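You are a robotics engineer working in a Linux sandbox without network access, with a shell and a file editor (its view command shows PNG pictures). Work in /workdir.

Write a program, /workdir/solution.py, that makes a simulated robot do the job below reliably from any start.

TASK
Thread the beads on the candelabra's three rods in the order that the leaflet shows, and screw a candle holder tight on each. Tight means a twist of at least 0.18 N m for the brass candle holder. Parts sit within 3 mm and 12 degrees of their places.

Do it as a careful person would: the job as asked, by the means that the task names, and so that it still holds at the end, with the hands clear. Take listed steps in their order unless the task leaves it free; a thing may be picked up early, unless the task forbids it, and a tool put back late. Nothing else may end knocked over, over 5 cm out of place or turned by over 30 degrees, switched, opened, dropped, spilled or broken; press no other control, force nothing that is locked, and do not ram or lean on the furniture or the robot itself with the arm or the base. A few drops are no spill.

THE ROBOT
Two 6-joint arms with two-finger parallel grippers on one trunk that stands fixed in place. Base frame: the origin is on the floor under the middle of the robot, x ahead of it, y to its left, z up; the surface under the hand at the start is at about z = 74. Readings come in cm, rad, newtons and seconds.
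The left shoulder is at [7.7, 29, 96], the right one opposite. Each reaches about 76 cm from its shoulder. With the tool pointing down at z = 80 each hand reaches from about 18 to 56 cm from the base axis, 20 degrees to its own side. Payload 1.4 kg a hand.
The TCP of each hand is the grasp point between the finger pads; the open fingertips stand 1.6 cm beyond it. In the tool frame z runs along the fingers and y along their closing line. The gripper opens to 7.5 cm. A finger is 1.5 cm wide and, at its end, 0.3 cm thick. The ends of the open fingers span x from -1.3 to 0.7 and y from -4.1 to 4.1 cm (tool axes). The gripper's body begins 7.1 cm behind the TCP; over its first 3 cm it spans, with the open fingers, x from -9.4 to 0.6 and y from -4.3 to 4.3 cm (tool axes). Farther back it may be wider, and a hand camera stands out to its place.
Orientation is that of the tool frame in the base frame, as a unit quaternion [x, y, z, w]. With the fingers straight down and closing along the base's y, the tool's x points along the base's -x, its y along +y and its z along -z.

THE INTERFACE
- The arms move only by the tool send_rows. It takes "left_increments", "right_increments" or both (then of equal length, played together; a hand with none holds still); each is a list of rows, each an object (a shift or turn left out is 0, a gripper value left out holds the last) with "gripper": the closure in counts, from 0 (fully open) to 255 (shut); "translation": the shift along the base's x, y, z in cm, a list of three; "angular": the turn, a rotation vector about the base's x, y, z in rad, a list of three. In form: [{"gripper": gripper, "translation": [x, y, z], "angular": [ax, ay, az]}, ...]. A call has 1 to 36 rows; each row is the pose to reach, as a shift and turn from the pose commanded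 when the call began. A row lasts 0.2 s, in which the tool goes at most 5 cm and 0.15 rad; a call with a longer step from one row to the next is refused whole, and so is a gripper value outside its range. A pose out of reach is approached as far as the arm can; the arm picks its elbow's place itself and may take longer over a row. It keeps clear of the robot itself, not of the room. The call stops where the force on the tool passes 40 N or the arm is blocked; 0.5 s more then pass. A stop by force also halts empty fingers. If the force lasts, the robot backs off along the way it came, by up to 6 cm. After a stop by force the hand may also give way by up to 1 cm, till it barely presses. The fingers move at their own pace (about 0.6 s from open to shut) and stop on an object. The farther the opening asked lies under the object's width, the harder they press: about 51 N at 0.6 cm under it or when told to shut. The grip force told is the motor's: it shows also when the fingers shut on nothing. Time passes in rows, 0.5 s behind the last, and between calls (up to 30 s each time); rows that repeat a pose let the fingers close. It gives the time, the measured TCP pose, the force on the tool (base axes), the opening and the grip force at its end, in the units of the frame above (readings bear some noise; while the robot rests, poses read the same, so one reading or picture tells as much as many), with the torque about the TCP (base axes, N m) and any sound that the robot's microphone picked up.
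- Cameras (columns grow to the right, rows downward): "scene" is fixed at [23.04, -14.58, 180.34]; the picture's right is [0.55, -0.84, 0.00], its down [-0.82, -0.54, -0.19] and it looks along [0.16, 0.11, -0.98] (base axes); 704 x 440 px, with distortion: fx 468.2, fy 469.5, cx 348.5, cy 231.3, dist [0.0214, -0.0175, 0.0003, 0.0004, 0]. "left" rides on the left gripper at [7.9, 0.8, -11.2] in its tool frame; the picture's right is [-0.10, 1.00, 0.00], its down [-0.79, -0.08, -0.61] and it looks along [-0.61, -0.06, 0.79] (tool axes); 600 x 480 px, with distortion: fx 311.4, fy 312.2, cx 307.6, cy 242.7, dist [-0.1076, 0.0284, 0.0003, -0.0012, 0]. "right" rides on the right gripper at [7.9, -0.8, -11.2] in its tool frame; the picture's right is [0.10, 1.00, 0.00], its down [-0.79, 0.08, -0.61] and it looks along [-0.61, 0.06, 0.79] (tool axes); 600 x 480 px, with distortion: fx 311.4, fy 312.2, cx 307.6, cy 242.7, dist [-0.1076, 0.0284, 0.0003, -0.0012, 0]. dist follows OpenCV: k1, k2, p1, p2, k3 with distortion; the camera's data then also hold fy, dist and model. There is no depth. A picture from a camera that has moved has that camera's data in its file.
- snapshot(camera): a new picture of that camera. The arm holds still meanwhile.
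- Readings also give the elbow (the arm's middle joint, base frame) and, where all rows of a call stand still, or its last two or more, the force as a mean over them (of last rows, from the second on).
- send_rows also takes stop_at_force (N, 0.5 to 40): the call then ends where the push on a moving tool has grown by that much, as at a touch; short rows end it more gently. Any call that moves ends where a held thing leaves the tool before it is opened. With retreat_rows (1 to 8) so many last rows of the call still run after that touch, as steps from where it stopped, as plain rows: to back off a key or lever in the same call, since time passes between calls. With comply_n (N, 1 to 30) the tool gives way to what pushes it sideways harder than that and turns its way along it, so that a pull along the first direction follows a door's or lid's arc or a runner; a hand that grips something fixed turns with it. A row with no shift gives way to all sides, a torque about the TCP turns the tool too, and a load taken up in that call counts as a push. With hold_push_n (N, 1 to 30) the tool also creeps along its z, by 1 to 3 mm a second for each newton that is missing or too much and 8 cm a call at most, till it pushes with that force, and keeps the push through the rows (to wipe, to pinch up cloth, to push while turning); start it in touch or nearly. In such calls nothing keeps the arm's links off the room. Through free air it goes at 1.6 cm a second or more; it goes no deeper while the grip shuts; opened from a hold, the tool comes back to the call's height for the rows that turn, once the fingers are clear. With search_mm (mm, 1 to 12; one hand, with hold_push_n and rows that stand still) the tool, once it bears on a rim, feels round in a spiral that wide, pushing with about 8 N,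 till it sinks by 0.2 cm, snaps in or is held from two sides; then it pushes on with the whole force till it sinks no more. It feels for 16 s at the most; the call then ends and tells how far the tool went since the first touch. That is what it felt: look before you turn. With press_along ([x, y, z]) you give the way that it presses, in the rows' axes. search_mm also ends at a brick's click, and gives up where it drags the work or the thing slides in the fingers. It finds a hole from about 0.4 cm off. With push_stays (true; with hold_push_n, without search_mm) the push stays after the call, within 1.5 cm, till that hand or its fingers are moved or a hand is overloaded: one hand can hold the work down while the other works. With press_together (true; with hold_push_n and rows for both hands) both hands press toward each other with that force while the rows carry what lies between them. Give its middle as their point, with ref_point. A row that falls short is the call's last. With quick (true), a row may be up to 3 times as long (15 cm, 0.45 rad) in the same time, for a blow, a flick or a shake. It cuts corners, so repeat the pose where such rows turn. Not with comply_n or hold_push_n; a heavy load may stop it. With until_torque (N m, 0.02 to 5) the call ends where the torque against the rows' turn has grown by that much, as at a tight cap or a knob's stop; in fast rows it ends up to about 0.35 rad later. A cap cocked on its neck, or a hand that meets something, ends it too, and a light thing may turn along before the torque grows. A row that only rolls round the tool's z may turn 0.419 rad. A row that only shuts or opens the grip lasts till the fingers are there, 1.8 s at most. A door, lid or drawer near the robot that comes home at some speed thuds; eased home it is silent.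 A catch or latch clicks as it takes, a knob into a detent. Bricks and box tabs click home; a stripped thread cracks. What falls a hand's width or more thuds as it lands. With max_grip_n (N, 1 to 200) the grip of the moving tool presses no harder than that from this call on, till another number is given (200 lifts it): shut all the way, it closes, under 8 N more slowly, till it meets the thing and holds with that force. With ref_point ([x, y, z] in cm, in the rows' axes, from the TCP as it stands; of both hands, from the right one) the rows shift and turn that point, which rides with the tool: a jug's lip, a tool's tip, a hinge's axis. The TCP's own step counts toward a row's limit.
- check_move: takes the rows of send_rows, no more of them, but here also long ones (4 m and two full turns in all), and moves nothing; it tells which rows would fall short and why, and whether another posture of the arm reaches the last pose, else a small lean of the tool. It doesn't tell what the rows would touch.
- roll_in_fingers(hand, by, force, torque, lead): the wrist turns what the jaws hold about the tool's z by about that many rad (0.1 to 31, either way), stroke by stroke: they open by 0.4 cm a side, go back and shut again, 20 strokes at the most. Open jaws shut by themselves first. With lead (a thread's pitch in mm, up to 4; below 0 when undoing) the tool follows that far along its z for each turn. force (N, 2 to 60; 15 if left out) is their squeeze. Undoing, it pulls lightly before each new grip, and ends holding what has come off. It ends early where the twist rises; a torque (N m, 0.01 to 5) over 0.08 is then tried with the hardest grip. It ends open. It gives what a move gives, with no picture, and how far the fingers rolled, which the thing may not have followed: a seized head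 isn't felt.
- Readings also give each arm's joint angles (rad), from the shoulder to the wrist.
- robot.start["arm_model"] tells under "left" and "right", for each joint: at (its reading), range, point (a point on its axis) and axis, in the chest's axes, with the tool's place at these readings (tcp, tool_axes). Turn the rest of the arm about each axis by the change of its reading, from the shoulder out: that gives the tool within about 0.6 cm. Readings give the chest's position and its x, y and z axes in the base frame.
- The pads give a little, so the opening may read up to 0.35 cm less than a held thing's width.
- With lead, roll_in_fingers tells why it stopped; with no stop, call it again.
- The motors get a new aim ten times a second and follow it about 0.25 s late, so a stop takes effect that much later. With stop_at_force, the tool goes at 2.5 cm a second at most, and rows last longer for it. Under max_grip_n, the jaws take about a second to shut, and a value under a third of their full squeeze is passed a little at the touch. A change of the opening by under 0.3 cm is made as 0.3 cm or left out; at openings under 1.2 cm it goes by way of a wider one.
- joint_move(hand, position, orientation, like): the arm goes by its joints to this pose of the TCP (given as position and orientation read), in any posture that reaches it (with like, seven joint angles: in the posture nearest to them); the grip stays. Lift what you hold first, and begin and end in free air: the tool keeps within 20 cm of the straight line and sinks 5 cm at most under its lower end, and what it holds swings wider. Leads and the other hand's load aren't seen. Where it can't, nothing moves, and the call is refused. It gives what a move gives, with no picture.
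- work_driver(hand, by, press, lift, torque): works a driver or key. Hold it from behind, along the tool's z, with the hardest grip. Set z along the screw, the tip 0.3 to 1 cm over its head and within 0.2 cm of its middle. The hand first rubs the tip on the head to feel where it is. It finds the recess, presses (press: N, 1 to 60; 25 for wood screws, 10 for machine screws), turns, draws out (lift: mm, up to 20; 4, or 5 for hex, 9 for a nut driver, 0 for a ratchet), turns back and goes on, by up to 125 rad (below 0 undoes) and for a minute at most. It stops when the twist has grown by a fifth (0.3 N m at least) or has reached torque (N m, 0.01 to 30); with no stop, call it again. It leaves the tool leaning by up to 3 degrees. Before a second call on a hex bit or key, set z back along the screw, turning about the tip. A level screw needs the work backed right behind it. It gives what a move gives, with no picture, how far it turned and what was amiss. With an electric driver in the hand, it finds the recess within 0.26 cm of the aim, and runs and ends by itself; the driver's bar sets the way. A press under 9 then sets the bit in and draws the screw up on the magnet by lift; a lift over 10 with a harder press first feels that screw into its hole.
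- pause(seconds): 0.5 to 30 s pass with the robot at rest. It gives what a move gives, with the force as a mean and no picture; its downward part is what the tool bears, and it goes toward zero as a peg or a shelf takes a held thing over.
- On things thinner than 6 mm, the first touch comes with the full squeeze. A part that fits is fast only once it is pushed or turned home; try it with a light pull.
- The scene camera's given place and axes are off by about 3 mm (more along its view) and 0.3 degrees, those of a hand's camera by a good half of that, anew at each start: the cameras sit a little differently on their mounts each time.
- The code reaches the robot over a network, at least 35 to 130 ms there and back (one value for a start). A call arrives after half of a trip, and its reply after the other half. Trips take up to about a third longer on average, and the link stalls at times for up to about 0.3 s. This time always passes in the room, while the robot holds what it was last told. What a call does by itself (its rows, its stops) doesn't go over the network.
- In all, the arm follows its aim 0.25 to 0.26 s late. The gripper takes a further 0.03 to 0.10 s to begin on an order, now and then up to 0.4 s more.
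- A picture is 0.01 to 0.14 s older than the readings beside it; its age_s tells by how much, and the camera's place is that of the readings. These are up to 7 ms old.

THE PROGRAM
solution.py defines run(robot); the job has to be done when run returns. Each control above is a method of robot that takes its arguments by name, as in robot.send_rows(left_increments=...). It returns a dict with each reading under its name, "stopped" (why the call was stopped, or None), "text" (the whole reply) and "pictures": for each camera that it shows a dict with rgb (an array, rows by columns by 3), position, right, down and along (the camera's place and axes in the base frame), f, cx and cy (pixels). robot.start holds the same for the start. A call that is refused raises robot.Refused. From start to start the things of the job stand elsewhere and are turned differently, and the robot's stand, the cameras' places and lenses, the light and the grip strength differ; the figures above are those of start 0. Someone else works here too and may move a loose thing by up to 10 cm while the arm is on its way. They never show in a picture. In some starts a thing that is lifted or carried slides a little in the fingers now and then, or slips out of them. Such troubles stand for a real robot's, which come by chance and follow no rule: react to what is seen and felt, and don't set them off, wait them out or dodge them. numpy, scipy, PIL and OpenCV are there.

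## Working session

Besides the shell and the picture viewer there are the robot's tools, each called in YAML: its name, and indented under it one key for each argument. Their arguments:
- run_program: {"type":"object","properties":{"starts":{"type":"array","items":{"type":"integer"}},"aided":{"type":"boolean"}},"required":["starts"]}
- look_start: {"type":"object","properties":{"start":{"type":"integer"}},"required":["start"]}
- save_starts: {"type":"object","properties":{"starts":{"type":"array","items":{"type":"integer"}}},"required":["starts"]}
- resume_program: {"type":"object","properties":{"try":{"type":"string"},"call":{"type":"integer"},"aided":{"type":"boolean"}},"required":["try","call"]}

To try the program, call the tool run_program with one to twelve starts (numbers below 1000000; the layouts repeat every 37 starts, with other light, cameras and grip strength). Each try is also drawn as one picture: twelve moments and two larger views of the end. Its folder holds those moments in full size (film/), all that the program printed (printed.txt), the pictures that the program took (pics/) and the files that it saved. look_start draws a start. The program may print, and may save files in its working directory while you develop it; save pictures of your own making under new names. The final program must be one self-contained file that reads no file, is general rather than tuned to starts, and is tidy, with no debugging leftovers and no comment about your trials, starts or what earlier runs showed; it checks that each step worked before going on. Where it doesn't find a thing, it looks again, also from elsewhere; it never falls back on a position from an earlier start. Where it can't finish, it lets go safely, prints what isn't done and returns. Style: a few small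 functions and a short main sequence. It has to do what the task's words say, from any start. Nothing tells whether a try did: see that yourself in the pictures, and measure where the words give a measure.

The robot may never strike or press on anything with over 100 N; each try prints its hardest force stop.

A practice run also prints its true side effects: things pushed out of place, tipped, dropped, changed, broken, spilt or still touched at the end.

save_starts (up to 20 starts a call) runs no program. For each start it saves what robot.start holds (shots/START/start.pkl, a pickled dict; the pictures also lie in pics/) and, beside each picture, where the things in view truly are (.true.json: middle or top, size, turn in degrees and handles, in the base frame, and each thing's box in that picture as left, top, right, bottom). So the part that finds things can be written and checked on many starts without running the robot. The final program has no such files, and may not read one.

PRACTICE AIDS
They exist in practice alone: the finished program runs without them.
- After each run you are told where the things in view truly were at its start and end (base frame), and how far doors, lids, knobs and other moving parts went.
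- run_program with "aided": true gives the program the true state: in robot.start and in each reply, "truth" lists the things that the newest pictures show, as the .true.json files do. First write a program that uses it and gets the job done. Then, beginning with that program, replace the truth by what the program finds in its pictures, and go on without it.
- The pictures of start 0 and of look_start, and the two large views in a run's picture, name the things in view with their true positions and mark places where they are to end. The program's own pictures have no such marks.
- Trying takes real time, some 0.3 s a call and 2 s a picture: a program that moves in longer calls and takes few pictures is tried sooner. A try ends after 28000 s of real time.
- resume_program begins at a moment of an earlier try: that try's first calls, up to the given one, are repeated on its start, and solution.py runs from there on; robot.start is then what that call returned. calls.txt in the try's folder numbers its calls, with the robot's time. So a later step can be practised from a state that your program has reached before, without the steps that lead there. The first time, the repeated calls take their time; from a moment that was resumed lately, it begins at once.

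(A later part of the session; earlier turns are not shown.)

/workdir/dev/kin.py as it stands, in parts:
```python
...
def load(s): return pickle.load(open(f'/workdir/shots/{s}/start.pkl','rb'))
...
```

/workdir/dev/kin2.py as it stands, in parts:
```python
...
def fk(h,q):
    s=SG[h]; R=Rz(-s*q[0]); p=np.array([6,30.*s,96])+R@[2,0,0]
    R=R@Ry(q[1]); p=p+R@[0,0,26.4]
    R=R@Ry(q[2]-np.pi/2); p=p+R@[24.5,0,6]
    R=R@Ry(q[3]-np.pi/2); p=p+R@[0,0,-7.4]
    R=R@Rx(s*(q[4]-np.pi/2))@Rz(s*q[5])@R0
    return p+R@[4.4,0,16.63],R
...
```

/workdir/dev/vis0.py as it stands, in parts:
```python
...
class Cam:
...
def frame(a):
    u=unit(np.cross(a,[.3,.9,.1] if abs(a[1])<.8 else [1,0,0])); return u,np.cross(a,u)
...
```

```bash
cd /workdir; python3 - <<'EOF'
import sys; sys.path.insert(0,'dev')
from logs import *
from vis0 import *
E=[];M={'left':[],'right':[]}
for s in range(40):
    d=pickle.load(open(f'shots/{s}/start.pkl','rb'))
    for h in SG:
        q=np.delete(d[h+'_joint angles'],2); p,R=fk(h,q); E.append(p-d[h+'_position'])
        c=Cam(d['pictures'][h]); Rq=Rot.from_quat(d[h+'_orientation']).as_matrix()
        M[h].append(np.r_[(c.p-d[h+'_position'])@Rq,Rot.from_matrix(Rq.T@c.R).as_rotvec()])
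print(np.abs(E).max(0),np.mean(E,0),np.std(E,0))
np.set_printoptions(precision=4)
for h in M: print(h,np.mean(M[h],0),np.std(M[h],0))
print({k:v for k,v in d['pictures']['left'].items() if k!='rgb'})
print(d['arm_model']['left'])
print([k for k in d])
EOF
```

```text
[0.052 0.049 0.069] [-0.002  0.003  0.001] [0.022 0.021 0.023]
left [  7.8179   0.5996 -11.2049  -0.4966  -0.5476   1.6016] [0.0148 0.0147 0.015  0.0011 0.0013 0.0013]
right [  7.8339  -0.7839 -11.2222  -0.5338  -0.4842   1.4155] [0.0198 0.0168 0.0135 0.0011 0.0011 0.0012]
{'position': array([ 21.96,  15.68, 108.69]), 'right': array([0.1001, 0.995 , 0.003 ]), 'down': array([ 0.7871, -0.0811,  0.6115]), 'along': array([ 0.6086, -0.0589, -0.7912]), 'f': 311.4, 'cx': 307.6, 'cy': 242.7, 'fy': 312.2, 'dist': array([-0.1076,  0.0284,  0.0003, -0.0012,  0.    ]), 'model': 'radial', 'age_s': 0.031}
{'at': [0.48869, 0.17959, 0.0, 1.65038, 1.31476, 1.57411, 0.48607], 'range': [[-2.58309, 3.01942], [-1.53589, 2.05949], [0.0, 0.0], [0.03491, 3.05433], [-1.53589, 1.53589], [0.03491, 3.10669], [-2.05949, 2.05949]], 'point': [[6.0, 30.0, -4.09], [7.76, 29.06, 0.0], [7.76, 29.06, 0.0], [11.93, 26.85, 25.98], [34.19, 15.01, 25.5], [37.66, 13.16, 18.09], [34.17, 15.03, 14.57]], 'axis': [[0.0, 0.0, -1.0], [0.4695, 0.8829, 0.0], [0.0, 0.0, 0.0], [0.4695, 0.8829, 0.0], [0.4695, 0.8829, 0.0], [0.8829, -0.4695, -0.003], [0.0011, -0.0043, 1.0]], 'slides': [False, False, False, False, False, False, False], 'tcp': [29.76, 15.1, 1.47], 'tool_axes': [[-1.0, 0.0027, 0.0012], [0.0027, 1.0, 0.0043], [-0.0011, 0.0043, -1.0]]}
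['stopped', 'text', 'time_s', 'left_position', 'left_orientation', 'left_ft_force', 'left_wrist_torque', 'left_gripper_width', 'left_grasp_force', 'left_joint angles', 'left_elbow', 'right_position', 'right_orientation', 'right_ft_force', 'right_wrist_torque', 'right_gripper_width', 'right_grasp_force', 'right_joint angles', 'right_elbow', 'chest position', 'chest axes', 'pictures', 'arm_model']
```

```bash
mkdir -p /workdir/dev/src; cd /workdir/dev/src; cat > a_core.py <<'EOF'
"""Thread the beads on the candelabra's rods and screw the candle holders tight.

Lengths are in cm, angles in rad, and places in the robot's base frame.
"""
import cv2
import numpy as np
from scipy.ndimage import gaussian_filter1d
from scipy.optimize import least_squares
from scipy.spatial.distance import cdist
from scipy.spatial.transform import Rotation

UP = np.array([0.0, 0.0, 1.0])
DEG = np.pi / 180


class Trouble(Exception):
    """A step did not work."""


def norm(v):
    return np.linalg.norm(v, axis=-1)


def unit(v):
    return np.asarray(v, float) / np.maximum(norm(v), 1e-9)[..., None]


def rotation(vector):
    vector = np.asarray(vector, float)
    return Rotation.from_rotvec(vector.reshape(-1, 3)).as_matrix().reshape(vector.shape + (3,))


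def about(axis, angle):
    """Rotation matrices about the x (0), y (1) or z (2) axis."""
    return rotation(np.multiply.outer(angle, np.eye(3)[axis]))


def apply(R, v):
    return np.einsum("...ij,...j->...i", R, np.asarray(v, float))


def inverse(R):
    return np.swapaxes(R, -1, -2)


def wrap(angle):
    return (angle + np.pi) % (2 * np.pi) - np.pi


# ---------------------------------------------------------------- the arms' geometry

SIDE = {"left": 1, "right": -1}
FINGERS_DOWN = np.diag([-1.0, 1.0, -1.0])
UPPER_ARM, FOREARM, WRIST, HAND = 26.4, np.hypot(24.5, 6.0), 7.4, np.array([4.4, 0.0, 16.63])
ELBOW_SKEW = np.arctan2(6.0, 24.5)
JOINT_RANGE = np.array([[-1.9, 1.9], [-1.2, 1.9], [0.2, 2.55], [-1.42, 1.42], [-1.35, 1.35], [-1.9, 1.9]])
JOINT_STIFFNESS = np.array([8000.0, 8000.0, 8000.0, 1000.0, 1000.0, 1000.0])  # N cm / rad
CAMERA_MOUNT = {"left": ([7.818, 0.600, -11.205], [-0.4966, -0.5476, 1.6016]),
                "right": ([7.834, -0.784, -11.222], [-0.5338, -0.4842, 1.4155])}


def shoulder(hand):
    return np.array([6.0, 30.0 * SIDE[hand], 96.0])


def tool(heading, lean):
    """The tool's axes with the fingers leaning from straight down toward a heading."""
    return about(2, heading) @ about(1, -np.asarray(lean)) @ FINGERS_DOWN


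def links(hand, q):
    """Elbow, forearm's end, wrist, wrist axes, TCP and tool axes for joint angles q."""
    yaw, lift, bend, pitch, sway, roll = np.moveaxis(np.asarray(q, float), -1, 0)
    plane = about(2, yaw)
    elbow = shoulder(hand) + apply(plane, [2.0, 0, 0]) + apply(plane @ about(1, lift), UPPER_ARM * UP)
    end = elbow + apply(plane @ about(1, lift + bend), FOREARM * UP)
    axes = plane @ about(1, lift + bend + ELBOW_SKEW + pitch - np.pi)
    wrist = end - apply(axes, WRIST * UP)
    R = axes @ about(0, sway) @ about(2, roll) @ FINGERS_DOWN
    return elbow, end, wrist, axes, wrist + apply(R, HAND), R


def forward(hand, q):
    return links(hand, q)[4:]


def joints_for(hand, p, R):
    """Joint angles for tool poses; out of reach the elbow's angle is negative."""
    w = p - apply(R, HAND) - shoulder(hand)
    yaw = np.arctan2(w[..., 1], w[..., 0])
    M = about(2, -yaw) @ R @ FINGERS_DOWN
    nod, sway = np.arctan2(M[..., 0, 2], M[..., 2, 2]), -np.arcsin(np.clip(M[..., 1, 2], -1, 1))
    out, up = norm(w[..., :2]) - 2.0 + WRIST * np.sin(nod), w[..., 2] + WRIST * np.cos(nod)
    cosine = (out ** 2 + up ** 2 - UPPER_ARM ** 2 - FOREARM ** 2) / (2 * UPPER_ARM * FOREARM)
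    bend = np.where(cosine > 1, 1 - cosine, np.arccos(np.clip(cosine, -1, 1)))
    lift = np.arctan2(out, up) - np.arctan2(FOREARM * np.sin(bend), UPPER_ARM + FOREARM * np.cos(bend))
    pitch = nod + np.pi - lift - bend - ELBOW_SKEW
    return np.stack([yaw, lift, bend, pitch, sway, np.arctan2(M[..., 1, 0], M[..., 1, 1])], -1)


def joint_room(q):
    """How far the tightest joint is from the end of its range."""
    return np.minimum(q - JOINT_RANGE[:, 0], JOINT_RANGE[:, 1] - q).min(-1)


def hand_balls(hand, opening):
    """The gripper and its camera as balls (x, y, z, radius) in the tool's axes."""
    ribs = [((0.45, 1.25, 0.16), (-0.3, -5.0, 1.0)), ((0.0, 1.33, 0.16), (-2.3, -4.8, 0.9)),
            ((-0.4, 1.42, 0.16), (-4.2, -4.4, 0.8)), ((-5.0, -4.9, 0.8), (-8.8, -5.6, 0.6))]
    x, z, r = np.vstack([np.add(a, np.outer(np.linspace(0, 1, 8) ** 1.5, np.subtract(b, a))) for a, b in ribs]).T
    fingers = [np.c_[x, side * (opening / 2 + r), z, r] for side in (-1, 1)]
    rail = [(x, y, -7.1, 1.5) for x in np.linspace(-7.9, -0.9, 5) for y in np.linspace(-2.8, 2.8, 5)]
    motor = [(-4.4, 0, z, 3.2) for z in (-10.5, -13.0, -16.0)]
    stalk = [(x, 0, -12.4, 0.6) for x in range(-1, 8)] + [(8.8, 0.7 * SIDE[hand], -12.2, 1.55)]
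    return np.vstack(fingers + [rail, motor, stalk])


def arm_balls(hand, q, balls):
    """Centres (poses, balls, 3) and radii of the hand's balls, the wrist and the forearm."""
    elbow, end, wrist, axes, p, R = links(hand, np.atleast_2d(q))
    arm = [wrist + apply(axes, [6.3, 0, 2.3])] + [end + t * (elbow - end) for t in np.linspace(0, 1, 6)]
    centres = np.concatenate([p[:, None] + balls[:, :3] @ inverse(R), np.stack(arm, 1)], 1)
    return centres, np.r_[balls[:, 3], np.full(len(arm), 4.6)]


# ---------------------------------------------------------------- obstacles and routes

class Obstacles:
    """Boxes (middle, axes, half sizes) and balls (x, y, z, radius) to keep away from."""

    def __init__(self, boxes, balls):
        self.boxes, self.balls = boxes, np.reshape(balls, (-1, 4))

    def distance(self, points):
        flat = points.reshape(-1, 3)
        least = (cdist(flat, self.balls[:, :3]) - self.balls[:, 3]).min(1, initial=50.0)
        for middle, axes, half in self.boxes:
            d = np.abs((flat - middle) @ axes) - half
            least = np.minimum(least, norm(np.maximum(d, 0)) + np.minimum(d.max(1), 0))
        return least.reshape(points.shape[:-1])

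    def clearance(self, hand, q, balls):
        """The least gap between the arm and the obstacles in each posture; -9 past a joint's range."""
        q = np.asarray(q)
        gaps, valid = np.full(q.shape[:-1], -9.0), joint_room(q) >= 0
        if valid.any():
            centres, radii = arm_balls(hand, q[valid], balls)
            gaps[valid] = (self.distance(centres) - radii).min(1)
        return gaps


def postures_between(hand, a, b, step=3.5, swing=0.12):
    """Postures after a up to b, so close that the tool shifts by step and turns by swing at most."""
    p, R = forward(hand, np.linspace(a, b, 9))
    turned = Rotation.from_matrix(R[1:] @ inverse(R[:-1])).magnitude()
    count = int(8 * max(norm(np.diff(p, axis=0)).max() / step, turned.max() / swing)) + 1
    return np.linspace(a, b, count + 1)[1:]


def route(hand, start, goal, obstacles, balls, gap=1.5):
    """Postures to pass on a free way from start to goal, by two detours at most."""
    start = np.clip(start, *JOINT_RANGE.T)
    gap = min(gap, obstacles.clearance(hand, [start, goal], balls).min() - 0.15)

    def free(a, b):
        return obstacles.clearance(hand, postures_between(hand, a, b, 1.5, 0.08), balls).min() >= gap

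    def effort(a, b):
        return norm((a - b) * [3.0, 3.0, 2.0, 1.5, 1.0, 0.7])

    if free(start, goal):
        return [goal]
    random = np.random.default_rng(0)
    stops = start + random.uniform(0, 1, (600, 1)) * (goal - start)
    stops += random.uniform(0.1, 0.7, (600, 1)) * (random.normal(size=(600, 6)) * 0.7 - [0, 0.7, 0, 0, 0, 0])
    stops = stops[obstacles.clearance(hand, stops, balls) > 2.5]
    firsts, lasts = [], []
    for stop in stops[np.argsort(effort(start, stops) + effort(stops, goal))]:
        first, last = free(start, stop), free(stop, goal)
        if first and last:
            return [stop, goal]
        pairs = [(stop, b) for b in lasts[-5:] if first] + [(a, stop) for a in firsts[-5:] if last]
        for a, b in pairs:
            if free(a, b):
                return [a, b, goal]
        firsts += [stop] * int(first)
        lasts += [stop] * int(last)
    raise Trouble("no free way for the %s arm" % hand)


# ---------------------------------------------------------------- cameras

class View:
    """A picture from a hand's camera, with the joint readings at which it was taken."""

    def __init__(self, arm, picture):
        self.arm, self.rgb = arm, np.asarray(picture["rgb"])
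        self.focal = np.array([picture["f"], picture["fy"]])
        self.centre = np.array([picture["cx"], picture["cy"]])
        self.lens = np.array(picture["dist"], float)
        axes = Rotation.from_matrix(np.transpose([picture[k] for k in ("right", "down", "along")])).as_matrix()
        place, turn = CAMERA_MOUNT[arm.hand]
        R = axes @ rotation(turn).T
        self.reading = joints_for(arm.hand, picture["position"] - R @ place, R)
        self.p, self.R = arm.camera(arm.corrected(self.reading))

    def project(self, points):
        local = (points - self.p) @ self.R
        xy = local[..., :2] / np.maximum(local[..., 2:], 0.1)
        r2 = np.minimum((xy ** 2).sum(-1, keepdims=True), 4.0)
        k1, k2, p1, p2 = self.lens[:4]
        skew = 2 * xy * (xy @ [p2, p1])[..., None] + r2 * [p2, p1]
        return (xy * (1 + k1 * r2 + k2 * r2 ** 2) + skew) * self.focal + self.centre

    def sight_lines(self, pixels):
        """Directions in the camera's own axes."""
        xy = ((np.reshape(pixels, (-1, 2)) - self.centre) / self.focal)[:, None]
        xy = cv2.undistortPointsIter(xy, np.eye(3), self.lens, None, None, (3, 30, 1e-9))[:, 0]
        return unit(np.c_[xy, np.ones(len(xy))])
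EOF
cat > e_arm.py <<'EOF'


# ---------------------------------------------------------------- driving an arm

class Arm:
    """One arm, driven in true joint angles: the readings plus the offsets that calibration finds."""

    def __init__(self, robot, hand):
        self.robot, self.hand = robot, hand
        self.offsets, self.mount_shift = np.zeros(6), np.zeros(3)
        self.read(robot.start)
        self.aim = self.reading

    def corrected(self, reading):
        return reading + self.offsets

    def camera(self, q):
        place, turn = CAMERA_MOUNT[self.hand]
        p, R = forward(self.hand, q)
        return p + apply(R, place + self.mount_shift), R @ rotation(turn)

    def read(self, reply):
        R = Rotation.from_quat(reply[self.hand + "_orientation"]).as_matrix()
        self.reading = joints_for(self.hand, np.array(reply[self.hand + "_position"]), R)
        self.opening = reply[self.hand + "_gripper_width"]
        self.reply = reply

    @property
    def q(self):
        return self.corrected(self.reading)

    @property
    def pose(self):
        return forward(self.hand, self.q)

    def view(self):
        return View(self, self.robot.snapshot(camera=self.hand)["pictures"][self.hand])

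    def settle(self):
        """Make the commanded pose a known one."""
        p, R = forward(self.hand, np.clip(self.reading, *JOINT_RANGE.T))
        self.read(self.robot.joint_move(hand=self.hand, position=p.tolist(),
                                        orientation=Rotation.from_matrix(R).as_quat().tolist()))
        self.aim = joints_for(self.hand, p, R)

    def send(self, postures, opening=None, **options):
        """Command true postures, one to a row. Tells why the robot stopped, if it did."""
        aims = np.asarray(postures) - self.offsets
        for begin in range(0, len(aims), 36):
            batch = aims[begin:begin + 36]
            (p0, R0), (p, R) = forward(self.hand, self.aim), forward(self.hand, batch)
            rows = [{"translation": shift.tolist(), "angular": turn.tolist()}
                    for shift, turn in zip(p - p0, Rotation.from_matrix(R @ R0.T).as_rotvec())]
            if opening is not None:
                rows[0]["gripper"] = int(round(255 * (1 - np.clip(opening / 7.5, 0, 1))))
            self.read(self.robot.send_rows(**{self.hand + "_increments": rows}, **options))
            stopped = self.reply["stopped"] or any("out of reach" in key for key in self.reply)
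            self.aim = self.reading if stopped else batch[-1]
            if stopped:
                return str(stopped)

    def go(self, stops, step=3.5, **options):
        stops = [self.corrected(self.aim)] + list(stops)
        return self.send(np.vstack([postures_between(self.hand, a, b, step) for a, b in zip(stops, stops[1:])]), **options)
EOF
cat > /workdir/dev/build.py <<'EOF'
import glob,os
def build(out='/workdir/dev/sol.py'):
    open(out,'w').write(''.join(open(f).read() for f in sorted(glob.glob('/workdir/dev/src/*.py'))))
if __name__=='__main__': build()
EOF
cat > /workdir/dev/rec.py <<'EOF'
"""a recording stand-in for the robot"""
import pickle,numpy as np,time
class Rec:
    def __init__(s,robot):
        s.robot=robot; s.start=robot.start; s.Refused=robot.Refused; s.log=[]; s.note('start',{},robot.start)
    def note(s,name,kw,r):
        d={k:v for k,v in r.items() if k not in('pictures','arm_model')}
        d['pictures']={c:{a:b for a,b in p.items() if a!='rgb'} for c,p in r.get('pictures',{}).items()}
        s.log.append(dict(n=len(s.log),name=name,kw=kw,r=d,last=None,cmd=None))
    def __getattr__(s,name):
        def f(**kw):
            r=getattr(s.robot,name)(**kw); s.note(name,kw,r); return r
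        return f
    def save(s): pickle.dump(s.log,open('log.pkl','wb'))
EOF
cd /workdir; python3 dev/build.py; cat > solution.py <<'EOF'
import sys; sys.path.insert(0,'/workdir/dev')
from sol import *
from rec import Rec
def run(robot):
    robot=Rec(robot)
    try:
        T=robot.start['truth']; b=[t for t in T if 'base' in t['name']][0]; P=np.array([t['centre'] for t in T if 'base' not in t['name']])
        B=about(2,(b['yaw']+90)*DEG); c=np.r_[b['centre'][:2],0]
        boxes=[(np.array([50,0,40]),np.eye(3),np.array([100,100,38.5])),(c+83.5*UP,B,np.array([3,9,8.5])),(np.array([4,0,60]),np.eye(3),np.array([12,43,26])),
               (c+B@[32,0,80],B,np.array([20,32,25])),(c+B@[0,-75,80],B,np.array([90,20,100]))]
        arms={h:Arm(robot,h) for h in SIDE}
        park={h:joints_for(h,np.array([24,30.*SIDE[h],99]),tool(0,.2)) for h in SIDE}
        for h,a in arms.items():
            print(h,a.reading,park[h]); a.settle(); print(a.reading-a.aim); a.go([park[h]])
        rng=np.random.default_rng(1)
        for h,a in arms.items():
            o=[k for k in SIDE if k!=h][0]; C,r=arm_balls(o,park[o],hand_balls(o,7.5))
            O=Obstacles(boxes,np.r_[np.c_[C[0],r][-22:],[[6,30*SIDE[h],z,5] for z in (88,93,98)]]); balls=hand_balls(h,7.5)
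            N=6000; az=rng.uniform(-1.1,.6,N)*SIDE[h]; rad=rng.uniform(18,66,N); p=shoulder(h)*[1,1,0]+np.c_[rad*np.cos(az),rad*np.sin(az),rng.uniform(80,104,N)]
            q=joints_for(h,p,tool(az+rng.normal(size=N)*.6,rng.uniform(-25,60,N)*DEG)); q=q[O.clearance(h,q,balls)>3.5]
            cp,cR=a.camera(q); X=np.einsum('nkj,nji->nki',P[None]-cp[:,None],cR); x,y=X[...,0]/X[...,2],X[...,1]/X[...,2]
            q=q[((X[...,2]>5)&(X[...,2]<50)&(abs(x)<.9)&(y>-.7)&(y<-.17)).sum(1)>=4][:45]; q=list(q); print(h,len(q))
            while q:
                i=np.argmin(norm(np.array(q)-a.q)); g=q.pop(i)
                try: s=a.go(route(h,a.q,g,O,balls,3))
                except Trouble as e: print(e); continue
                if s: print('stopped',s,g,[k for k in a.reply if 'reach' in k]); a.settle()
                a.view()
            a.go(route(h,a.q,park[h],O,balls,3))
    finally: robot.save()
EOF
```

```text
(no output)
```

run_program:
  starts: [0,11,12]
  aided: true

```text
start 0: the program ran to its end; ended at 162 s after 187 calls; force stops 0; side effects: none; picture: runs/014_start0/film.png
truly, at the start (base frame, cm): candelabra base middle [47.6, -1.6, 83.5], turned -80.0 degrees; gold spacer bead middle [47.3, 20.6, 75.6], turned 93.0 degrees; large teal bead middle [46.8, -21.4, 76.6], turned -117.0 degrees; pink faceted bead middle [55.6, -32.9, 76.0], turned -118.0 degrees; large cream pearl middle [46.6, 35.3, 75.1], turned -170.0 degrees; purple barrel bead middle [54.7, -18.6, 76.4], turned -24.0 degrees; gold spacer bead middle [31.0, 18.8, 75.6], turned 26.0 degrees; purple barrel bead middle [54.9, -22.8, 76.4], turned 43.0 degrees; large cream pearl middle [37.7, 30.8, 76.2], turned -159.0 degrees; large teal bead middle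 [41.4, -32.1, 76.6], turned 43.0 degrees; large cream pearl middle [44.8, 15.2, 76.2], turned -174.0 degrees; pink faceted bead middle [28.6, -24.3, 74.9], turned -23.0 degrees; gold spacer bead middle [64.5, -24.2, 74.5], turned 23.0 degrees; gold spacer bead middle [40.2, -23.8, 75.6], turned -162.0 degrees; large teal bead middle [38.8, 5.2, 76.6], turned -68.0 degrees; pink faceted bead middle [31.6, 27.5, 76.0], turned -73.0 degrees
truly, at the end (base frame, cm): candelabra base middle [47.6, -1.6, 83.5], turned -80.0 degrees; gold spacer bead middle [47.3, 20.6, 75.6], turned 93.0 degrees; large teal bead middle [46.8, -21.4, 76.6], turned -117.0 degrees; pink faceted bead middle [55.6, -32.9, 76.0], turned -118.0 degrees; large cream pearl middle [46.6, 35.3, 75.1], turned -170.0 degrees; purple barrel bead middle [54.7, -18.6, 76.4], turned -24.0 degrees; gold spacer bead middle [31.0, 18.8, 75.6], turned 26.0 degrees; purple barrel bead middle [54.9, -22.8, 76.4], turned 43.0 degrees; large cream pearl middle [37.7, 30.8, 76.2], turned -159.0 degrees; large teal bead middle [41.4, -32.1, 76.6], turned 43.0 degrees; large cream pearl middle [44.8, 15.2, 76.2], turned -174.0 degrees; pink faceted bead middle [28.6, -24.3, 74.9], turned -23.0 degrees; gold spacer bead middle [64.5, -24.2, 74.5], turned 23.0 degrees; gold spacer bead middle [40.2, -23.8, 75.6], turned -162.0 degrees; large teal bead middle [38.8, 5.2, 76.6], turned -68.0 degrees; pink faceted bead middle [31.6, 27.5, 76.0], turned -73.0 degrees
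left [-0.51583017  0.22339789  1.34958374  1.31330071  0.00167106  0.51381752] [ 0.         -0.36929458  1.8286578   1.24205842 -0.          0.        ]
[ 1.48600830e-04  3.37689116e-04 -4.16047470e-04  7.81102273e-05
 -2.24964580e-06 -1.48584008e-04]
right [-0.56230432  0.07577671  1.39960505  1.41795006 -0.00908586  0.56234107] [ 0.         -0.36929458  1.8286578   1.24205842 -0.          0.        ]
[ 1.82730267e-04  3.24238664e-04 -3.50105789e-04  2.75275135e-05
 -1.47808827e-06 -1.82731833e-04]
left 45
stopped True [-1.08464778  0.93910672  0.78573518  0.59157582 -0.01908106 -0.02879868] ['left hand out of reach, approached as far as the arm can']
right 45

start 11: the program ran to its end; ended at 159 s after 187 calls; force stops 0; side effects: none; picture: runs/014_start11/film.png
truly, at the start (base frame, cm): candelabra base middle [46.1, -6.8, 83.5], turned -85.0 degrees; gold spacer bead middle [54.6, -12.7, 75.6], turned -85.0 degrees; large teal bead middle [39.2, -34.6, 76.6], turned 113.0 degrees; pink faceted bead middle [28.6, -34.0, 75.3], turned 23.0 degrees; large cream pearl middle [33.4, 29.2, 75.2], turned -7.0 degrees; purple barrel bead middle [37.2, -25.1, 76.4], turned -100.0 degrees; gold spacer bead middle [34.8, 15.4, 75.6], turned 63.0 degrees; purple barrel bead middle [33.3, -36.0, 76.4], turned -8.0 degrees; large cream pearl middle [38.9, 30.4, 75.1], turned -4.0 degrees; large teal bead middle [45.8, -38.2, 76.6], turned -3.0 degrees; large cream pearl middle [28.9, 13.7, 76.2], turned -17.0 degrees; pink faceted bead middle [30.6, -27.7, 76.0], turned 161.0 degrees; gold spacer bead middle [54.2, -32.0, 75.6], turned 71.0 degrees; gold spacer bead middle [54.7, -27.1, 75.6], turned 4.0 degrees; large teal bead middle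 [32.1, 5.8, 76.6], turned 9.0 degrees; pink faceted bead middle [48.8, 31.8, 74.9], turned 120.0 degrees
truly, at the end (base frame, cm): candelabra base middle [46.1, -6.8, 83.5], turned -85.0 degrees; gold spacer bead middle [54.6, -12.7, 75.6], turned -85.0 degrees; large teal bead middle [39.2, -34.6, 76.6], turned 113.0 degrees; pink faceted bead middle [28.6, -34.0, 75.3], turned 23.0 degrees; large cream pearl middle [33.4, 29.2, 75.2], turned -7.0 degrees; purple barrel bead middle [37.2, -25.1, 76.4], turned -100.0 degrees; gold spacer bead middle [34.8, 15.4, 75.6], turned 63.0 degrees; purple barrel bead middle [33.3, -36.0, 76.4], turned -8.0 degrees; large cream pearl middle [38.9, 30.4, 75.1], turned -4.0 degrees; large teal bead middle [45.8, -38.2, 76.6], turned -3.0 degrees; large cream pearl middle [28.9, 13.7, 76.2], turned -17.0 degrees; pink faceted bead middle [30.6, -27.7, 76.0], turned 161.0 degrees; gold spacer bead middle [54.2, -32.0, 75.6], turned 71.0 degrees; gold spacer bead middle [54.7, -27.1, 75.6], turned 4.0 degrees; large teal bead middle [32.1, 5.8, 76.6], turned 9.0 degrees; pink faceted bead middle [48.8, 31.8, 74.9], turned 120.0 degrees
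left [-0.55255617  0.29127317  1.26984417  1.3416151  -0.00550287  0.55055256] [ 0.         -0.36929458  1.8286578   1.24205842 -0.          0.        ]
[-3.95516854e-04 -1.29944807e-04  1.68993624e-04 -4.12254189e-05
 -5.18011486e-07  3.95522503e-04]
right [-0.68995862  0.07853008  1.33194401  1.47895134 -0.00825145  0.69000812] [ 0.         -0.36929458  1.8286578   1.24205842 -0.          0.        ]
[1.39401226e-04 1.12032903e-03 5.77914293e-05 8.81455608e-04
 2.32021997e-04 8.74366195e-05]
left 45
stopped True [-1.08464778  0.93910672  0.78573518  0.59157582 -0.01908106 -0.02879868] ['left hand out of reach, approached as far as the arm can']
right 45

start 12: the program ran to its end; ended at 184 s after 187 calls; force stops 0; side effects: none; picture: runs/014_start12/film.png
truly, at the start (base frame, cm): candelabra base middle [50.9, -4.8, 83.5], turned -79.0 degrees; gold spacer bead middle [58.4, 5.8, 75.6], turned -172.0 degrees; large teal bead middle [60.0, -30.2, 76.6], turned 94.0 degrees; pink faceted bead middle [39.5, -26.5, 76.0], turned 19.0 degrees; large cream pearl middle [28.4, 25.5, 76.1], turned -54.0 degrees; purple barrel bead middle [46.8, -22.5, 76.4], turned -117.0 degrees; gold spacer bead middle [45.1, 18.0, 75.6], turned -79.0 degrees; purple barrel bead middle [36.6, -31.0, 76.4], turned 19.0 degrees; large cream pearl middle [41.1, 18.8, 76.1], turned -157.0 degrees; large teal bead middle [53.0, -36.7, 76.6], turned 113.0 degrees; large cream pearl middle [51.5, 19.2, 76.1], turned -79.0 degrees; pink faceted bead middle [43.3, -31.0, 76.0], turned -139.0 degrees; gold spacer bead middle [62.0, -34.4, 75.6], turned 66.0 degrees; gold spacer bead middle [43.2, -35.2, 75.6], turned 116.0 degrees; large teal bead middle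 [46.0, 13.3, 76.6], turned 43.0 degrees; pink faceted bead middle [40.7, 32.9, 74.9], turned 161.0 degrees
truly, at the end (base frame, cm): candelabra base middle [50.9, -4.8, 83.5], turned -79.0 degrees; gold spacer bead middle [58.4, 5.8, 75.6], turned -172.0 degrees; large teal bead middle [60.0, -30.2, 76.6], turned 94.0 degrees; pink faceted bead middle [39.5, -26.5, 76.0], turned 19.0 degrees; large cream pearl middle [28.4, 25.5, 76.1], turned -54.0 degrees; purple barrel bead middle [46.8, -22.5, 76.4], turned -117.0 degrees; gold spacer bead middle [45.1, 18.0, 75.6], turned -79.0 degrees; purple barrel bead middle [36.6, -31.0, 76.4], turned 19.0 degrees; large cream pearl middle [41.1, 18.8, 76.1], turned -157.0 degrees; large teal bead middle [53.0, -36.7, 76.6], turned 113.0 degrees; large cream pearl middle [51.5, 19.2, 76.1], turned -79.0 degrees; pink faceted bead middle [43.3, -31.0, 76.0], turned -139.0 degrees; gold spacer bead middle [62.0, -34.4, 75.6], turned 66.0 degrees; gold spacer bead middle [43.2, -35.2, 75.6], turned 116.0 degrees; large teal bead middle [46.0, 13.3, 76.6], turned 43.0 degrees; pink faceted bead middle [40.7, 32.9, 74.9], turned 161.0 degrees
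left [ 0.45582059  0.09064249  1.43594635  1.36599347  0.01348554 -0.45588019] [ 0.         -0.36929458  1.8286578   1.24205842 -0.          0.        ]
[ 3.02742702e-04  1.67005251e-04 -1.82846525e-04  1.17589442e-05
 -2.67662660e-06 -3.02758393e-04]
right [-0.70387975  0.06733193  1.42650887  1.40005673 -0.01197429  0.7019248 ] [ 0.         -0.36929458  1.8286578   1.24205842 -0.          0.        ]
[-2.62986258e-04  2.46138058e-04 -2.63546791e-04  1.42598585e-05
  1.97913258e-06  2.62997662e-04]
left 45
stopped True [-1.08464778  0.93910672  0.78573518  0.59157582 -0.01908106 -0.02879868] ['left hand out of reach, approached as far as the arm can']
right 45
```

```bash
cd /workdir; ls runs
```

```text
002_start1
004_start0
005_start0
005_start5
006_start5
007_start5
008_start5
009_start5
010_start5
011_start5
012_start5
013_start5
014_start0
014_start11
014_start12
```

```bash
cd /workdir; cat > dev/data.py <<'EOF'
import pickle,glob,os,cv2,numpy as np,sys
sys.path.insert(0,'/workdir/dev')
import sol
from sol import *
np.set_printoptions(precision=3,suppress=True,linewidth=200)
def readlog(d): return pickle.load(open(f'/workdir/runs/{d}/log.pkl','rb'))
class Dummy: pass
def load(run):
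    L=readlog(run); r=Dummy(); r.start=L[0]['r']; arms={h:Arm(r,h) for h in SIDE}; V=[]
    F={c:sorted(glob.glob(f'/workdir/runs/{run}/pics/*_{c}.png'),key=lambda f:int(os.path.basename(f).split('_')[0])) for c in('left','right','scene')}
    n={c:sum(c in e['r']['pictures'] for e in L) for c in F}
    last=None
    for e in L:
        if 'time_s' in e['r']: last=e['r']
        for c,p in e['r']['pictures'].items():
            if e['name']=='start' and len(F[c])<n[c]: continue
            f=F[c].pop(0)
            if c=='scene' or e['name']=='start': continue
            v=View(arms[c],dict(p,rgb=cv2.imread(f)[...,::-1].copy())); v.truth=e['r'].get('truth'); v.file=f; v.n=e['n']; v.last=last; V.append(v)
    return arms,V,L
def sheet(ims,cols,name,scale=1):
    h,w=ims[0].shape[:2]
    ims=[cv2.resize(i,(w,h)) if i.shape[:2]!=(h,w) else i for i in ims]
    while len(ims)%cols: ims.append(np.zeros_like(ims[0]))
    m=np.vstack([np.hstack(ims[i:i+cols]) for i in range(0,len(ims),cols)])
    if scale!=1: m=cv2.resize(m,None,fx=scale,fy=scale,interpolation=cv2.INTER_CUBIC if scale>1 else cv2.INTER_AREA)
    cv2.imwrite('/workdir/pics/'+name+'.png',m[...,::-1])
def kind(n): return [k for k in ('teal','pearl','purple','pink','gold','base') if k in n][0]
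EOF
python3 - <<'EOF'
import sys; sys.path.insert(0,'/workdir/dev')
from data import *
L=readlog('014_start0')
for i,e in enumerate(L):
    if any('reach' in k for k in e['r']): print(e['r']['text']); print(len(e['kw']['left_increments']))
arms,V,L=load('014_start0'); print(len(V)); print(V[3].truth[1])
sheet([v.rgb for v in V[::8]],4,'a',.75)
EOF
cat dev/cal0.py | head -60
```

```text
time_s: 66.9
left_position: [33.75, -20.5, 86.26]
left_orientation: [0.506, 0.813, -0.15, 0.245]
left_ft_force: [4.7, -9.8, 0.2]
left_wrist_torque: [0.07, 0.06, 0.04]
left_gripper_width: 7.5
left_grasp_force: 0.1
left_joint angles: [1.065, 0.922, 0.0, 1.018, 0.62, 1.546, -0.04]
left_elbow: [17.21, 9.9, 112.0]
left hand out of reach, approached as far as the arm can: row 11 (row 11: the arm would meet the other arm; short by 1.2 cm and 0.0 rad)
right_position: [23.98, -29.92, 99.0]
right_orientation: [-0.001, 0.995, 0.002, 0.098]
right_ft_force: [0.6, -0.5, -0.2]
right_wrist_torque: [-0.01, 0.04, 0.02]
right_gripper_width: 7.5
right_grasp_force: 0.0
right_joint angles: [0.002, -0.367, 0.0, 2.066, 1.244, 1.567, 0.0]
right_elbow: [-1.41, -29.99, 120.71]
left joints allow a turn about the tool's z of: [0.0, -2.094]
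chest position: [-0.01, 0.0, 96.01]
chest axes: [[1.0, 0.0, 0.0], [0.0, 1.0, 0.0], [0.0, 0.0, 1.0]]
11
90
{'name': 'gold spacer bead', 'centre': [47.3, 20.6, 75.6], 'size': [1.9, 1.9, 1.1], 'yaw': 93.0, 'tilt': 0, 'foot_top_z': [75.1, 76.2]}
from logs import *
from vis0 import *
import sys
from scipy.optimize import least_squares
def blobs(im):
    f=cv2.GaussianBlur(im.astype(np.float32),(0,0),1)+8; a=np.log(f[...,0]/f[...,1]); b=np.log(f[...,2]/f[...,1])
    M={'teal':(a<-.35)&(b>-.3),'purple':(a>.15)&(b>.45)&(b>a),'pink':(a>.5)&(b>.05)&(b<a)}
    out=[]
    for k,m in M.items():
        n,l,st,ce=cv2.connectedComponentsWithStats(cv2.morphologyEx(m.astype(np.uint8),cv2.MORPH_CLOSE,np.ones((5,5))))
        out+=[(k,st[i,:2]+st[i,2:4]/2-.5,st[i,4]) for i in range(1,n) if st[i,4]>60]
    return out
def collect(run):
    T=readlog(run)[0]['r']['truth'][1:]; obs=[]
    V=[v for v in views(run) if v['cam']!='scene']
    for vi,v in enumerate(V):
        im=rgb(v); cam=Cam(v,im.astype(np.float32)); B=blobs(im); P=np.array([t['centre'] for t in T]); uv=cam.proj(P); z=(P-cam.p)@cam.R[:,2]
        m=[]
        for i,t in enumerate(T):
            k=kind(t['name']); r=PROF[k][:,0].max()*311/z[i]
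            c=[(np.linalg.norm(b[1]-uv[i]),b[1]) for b in B if b[0]==k and b[2]>1.8*r*r]
            if c and z[i]>5 and min(x[0] for x in c)<35: m.append((i,min(c,key=lambda x:x[0])[1]))
        if not m: continue
        a=cam.ray([x[1] for x in m]); b=unit(P[[x[0] for x in m]]-cam.p)
        Rr=Rot.align_vectors(np.r_[a,np.eye(3)],np.r_[b,np.eye(3)],weights=[1]*len(a)+[.01]*3)[0].as_matrix()
        for i,t in enumerate(T):
            if t['tilt'] not in(0,180) or z[i]<5: continue
            c0=cam.p+Rr@(P[i]-cam.p); u=cam.proj(c0)[0]
            if not(15<u[0]<585 and 15<u[1]<350): continue
            c,s=fit2d(cam,PROF[kind(t['name'])],c0,Rr[:,2])
            if s>.6: obs.append((vi,i,(c-cam.p)@cam.R,cam.proj(c)[0],s))
    return V,T,obs
if __name__=='__main__':
  for run in sys.argv[1:]:
    V,T,obs=collect(run); pickle.dump((V,T,obs),open(f'/workdir/runs/{run}/obs.pkl','wb')); print(run,len(V),len(obs))
```

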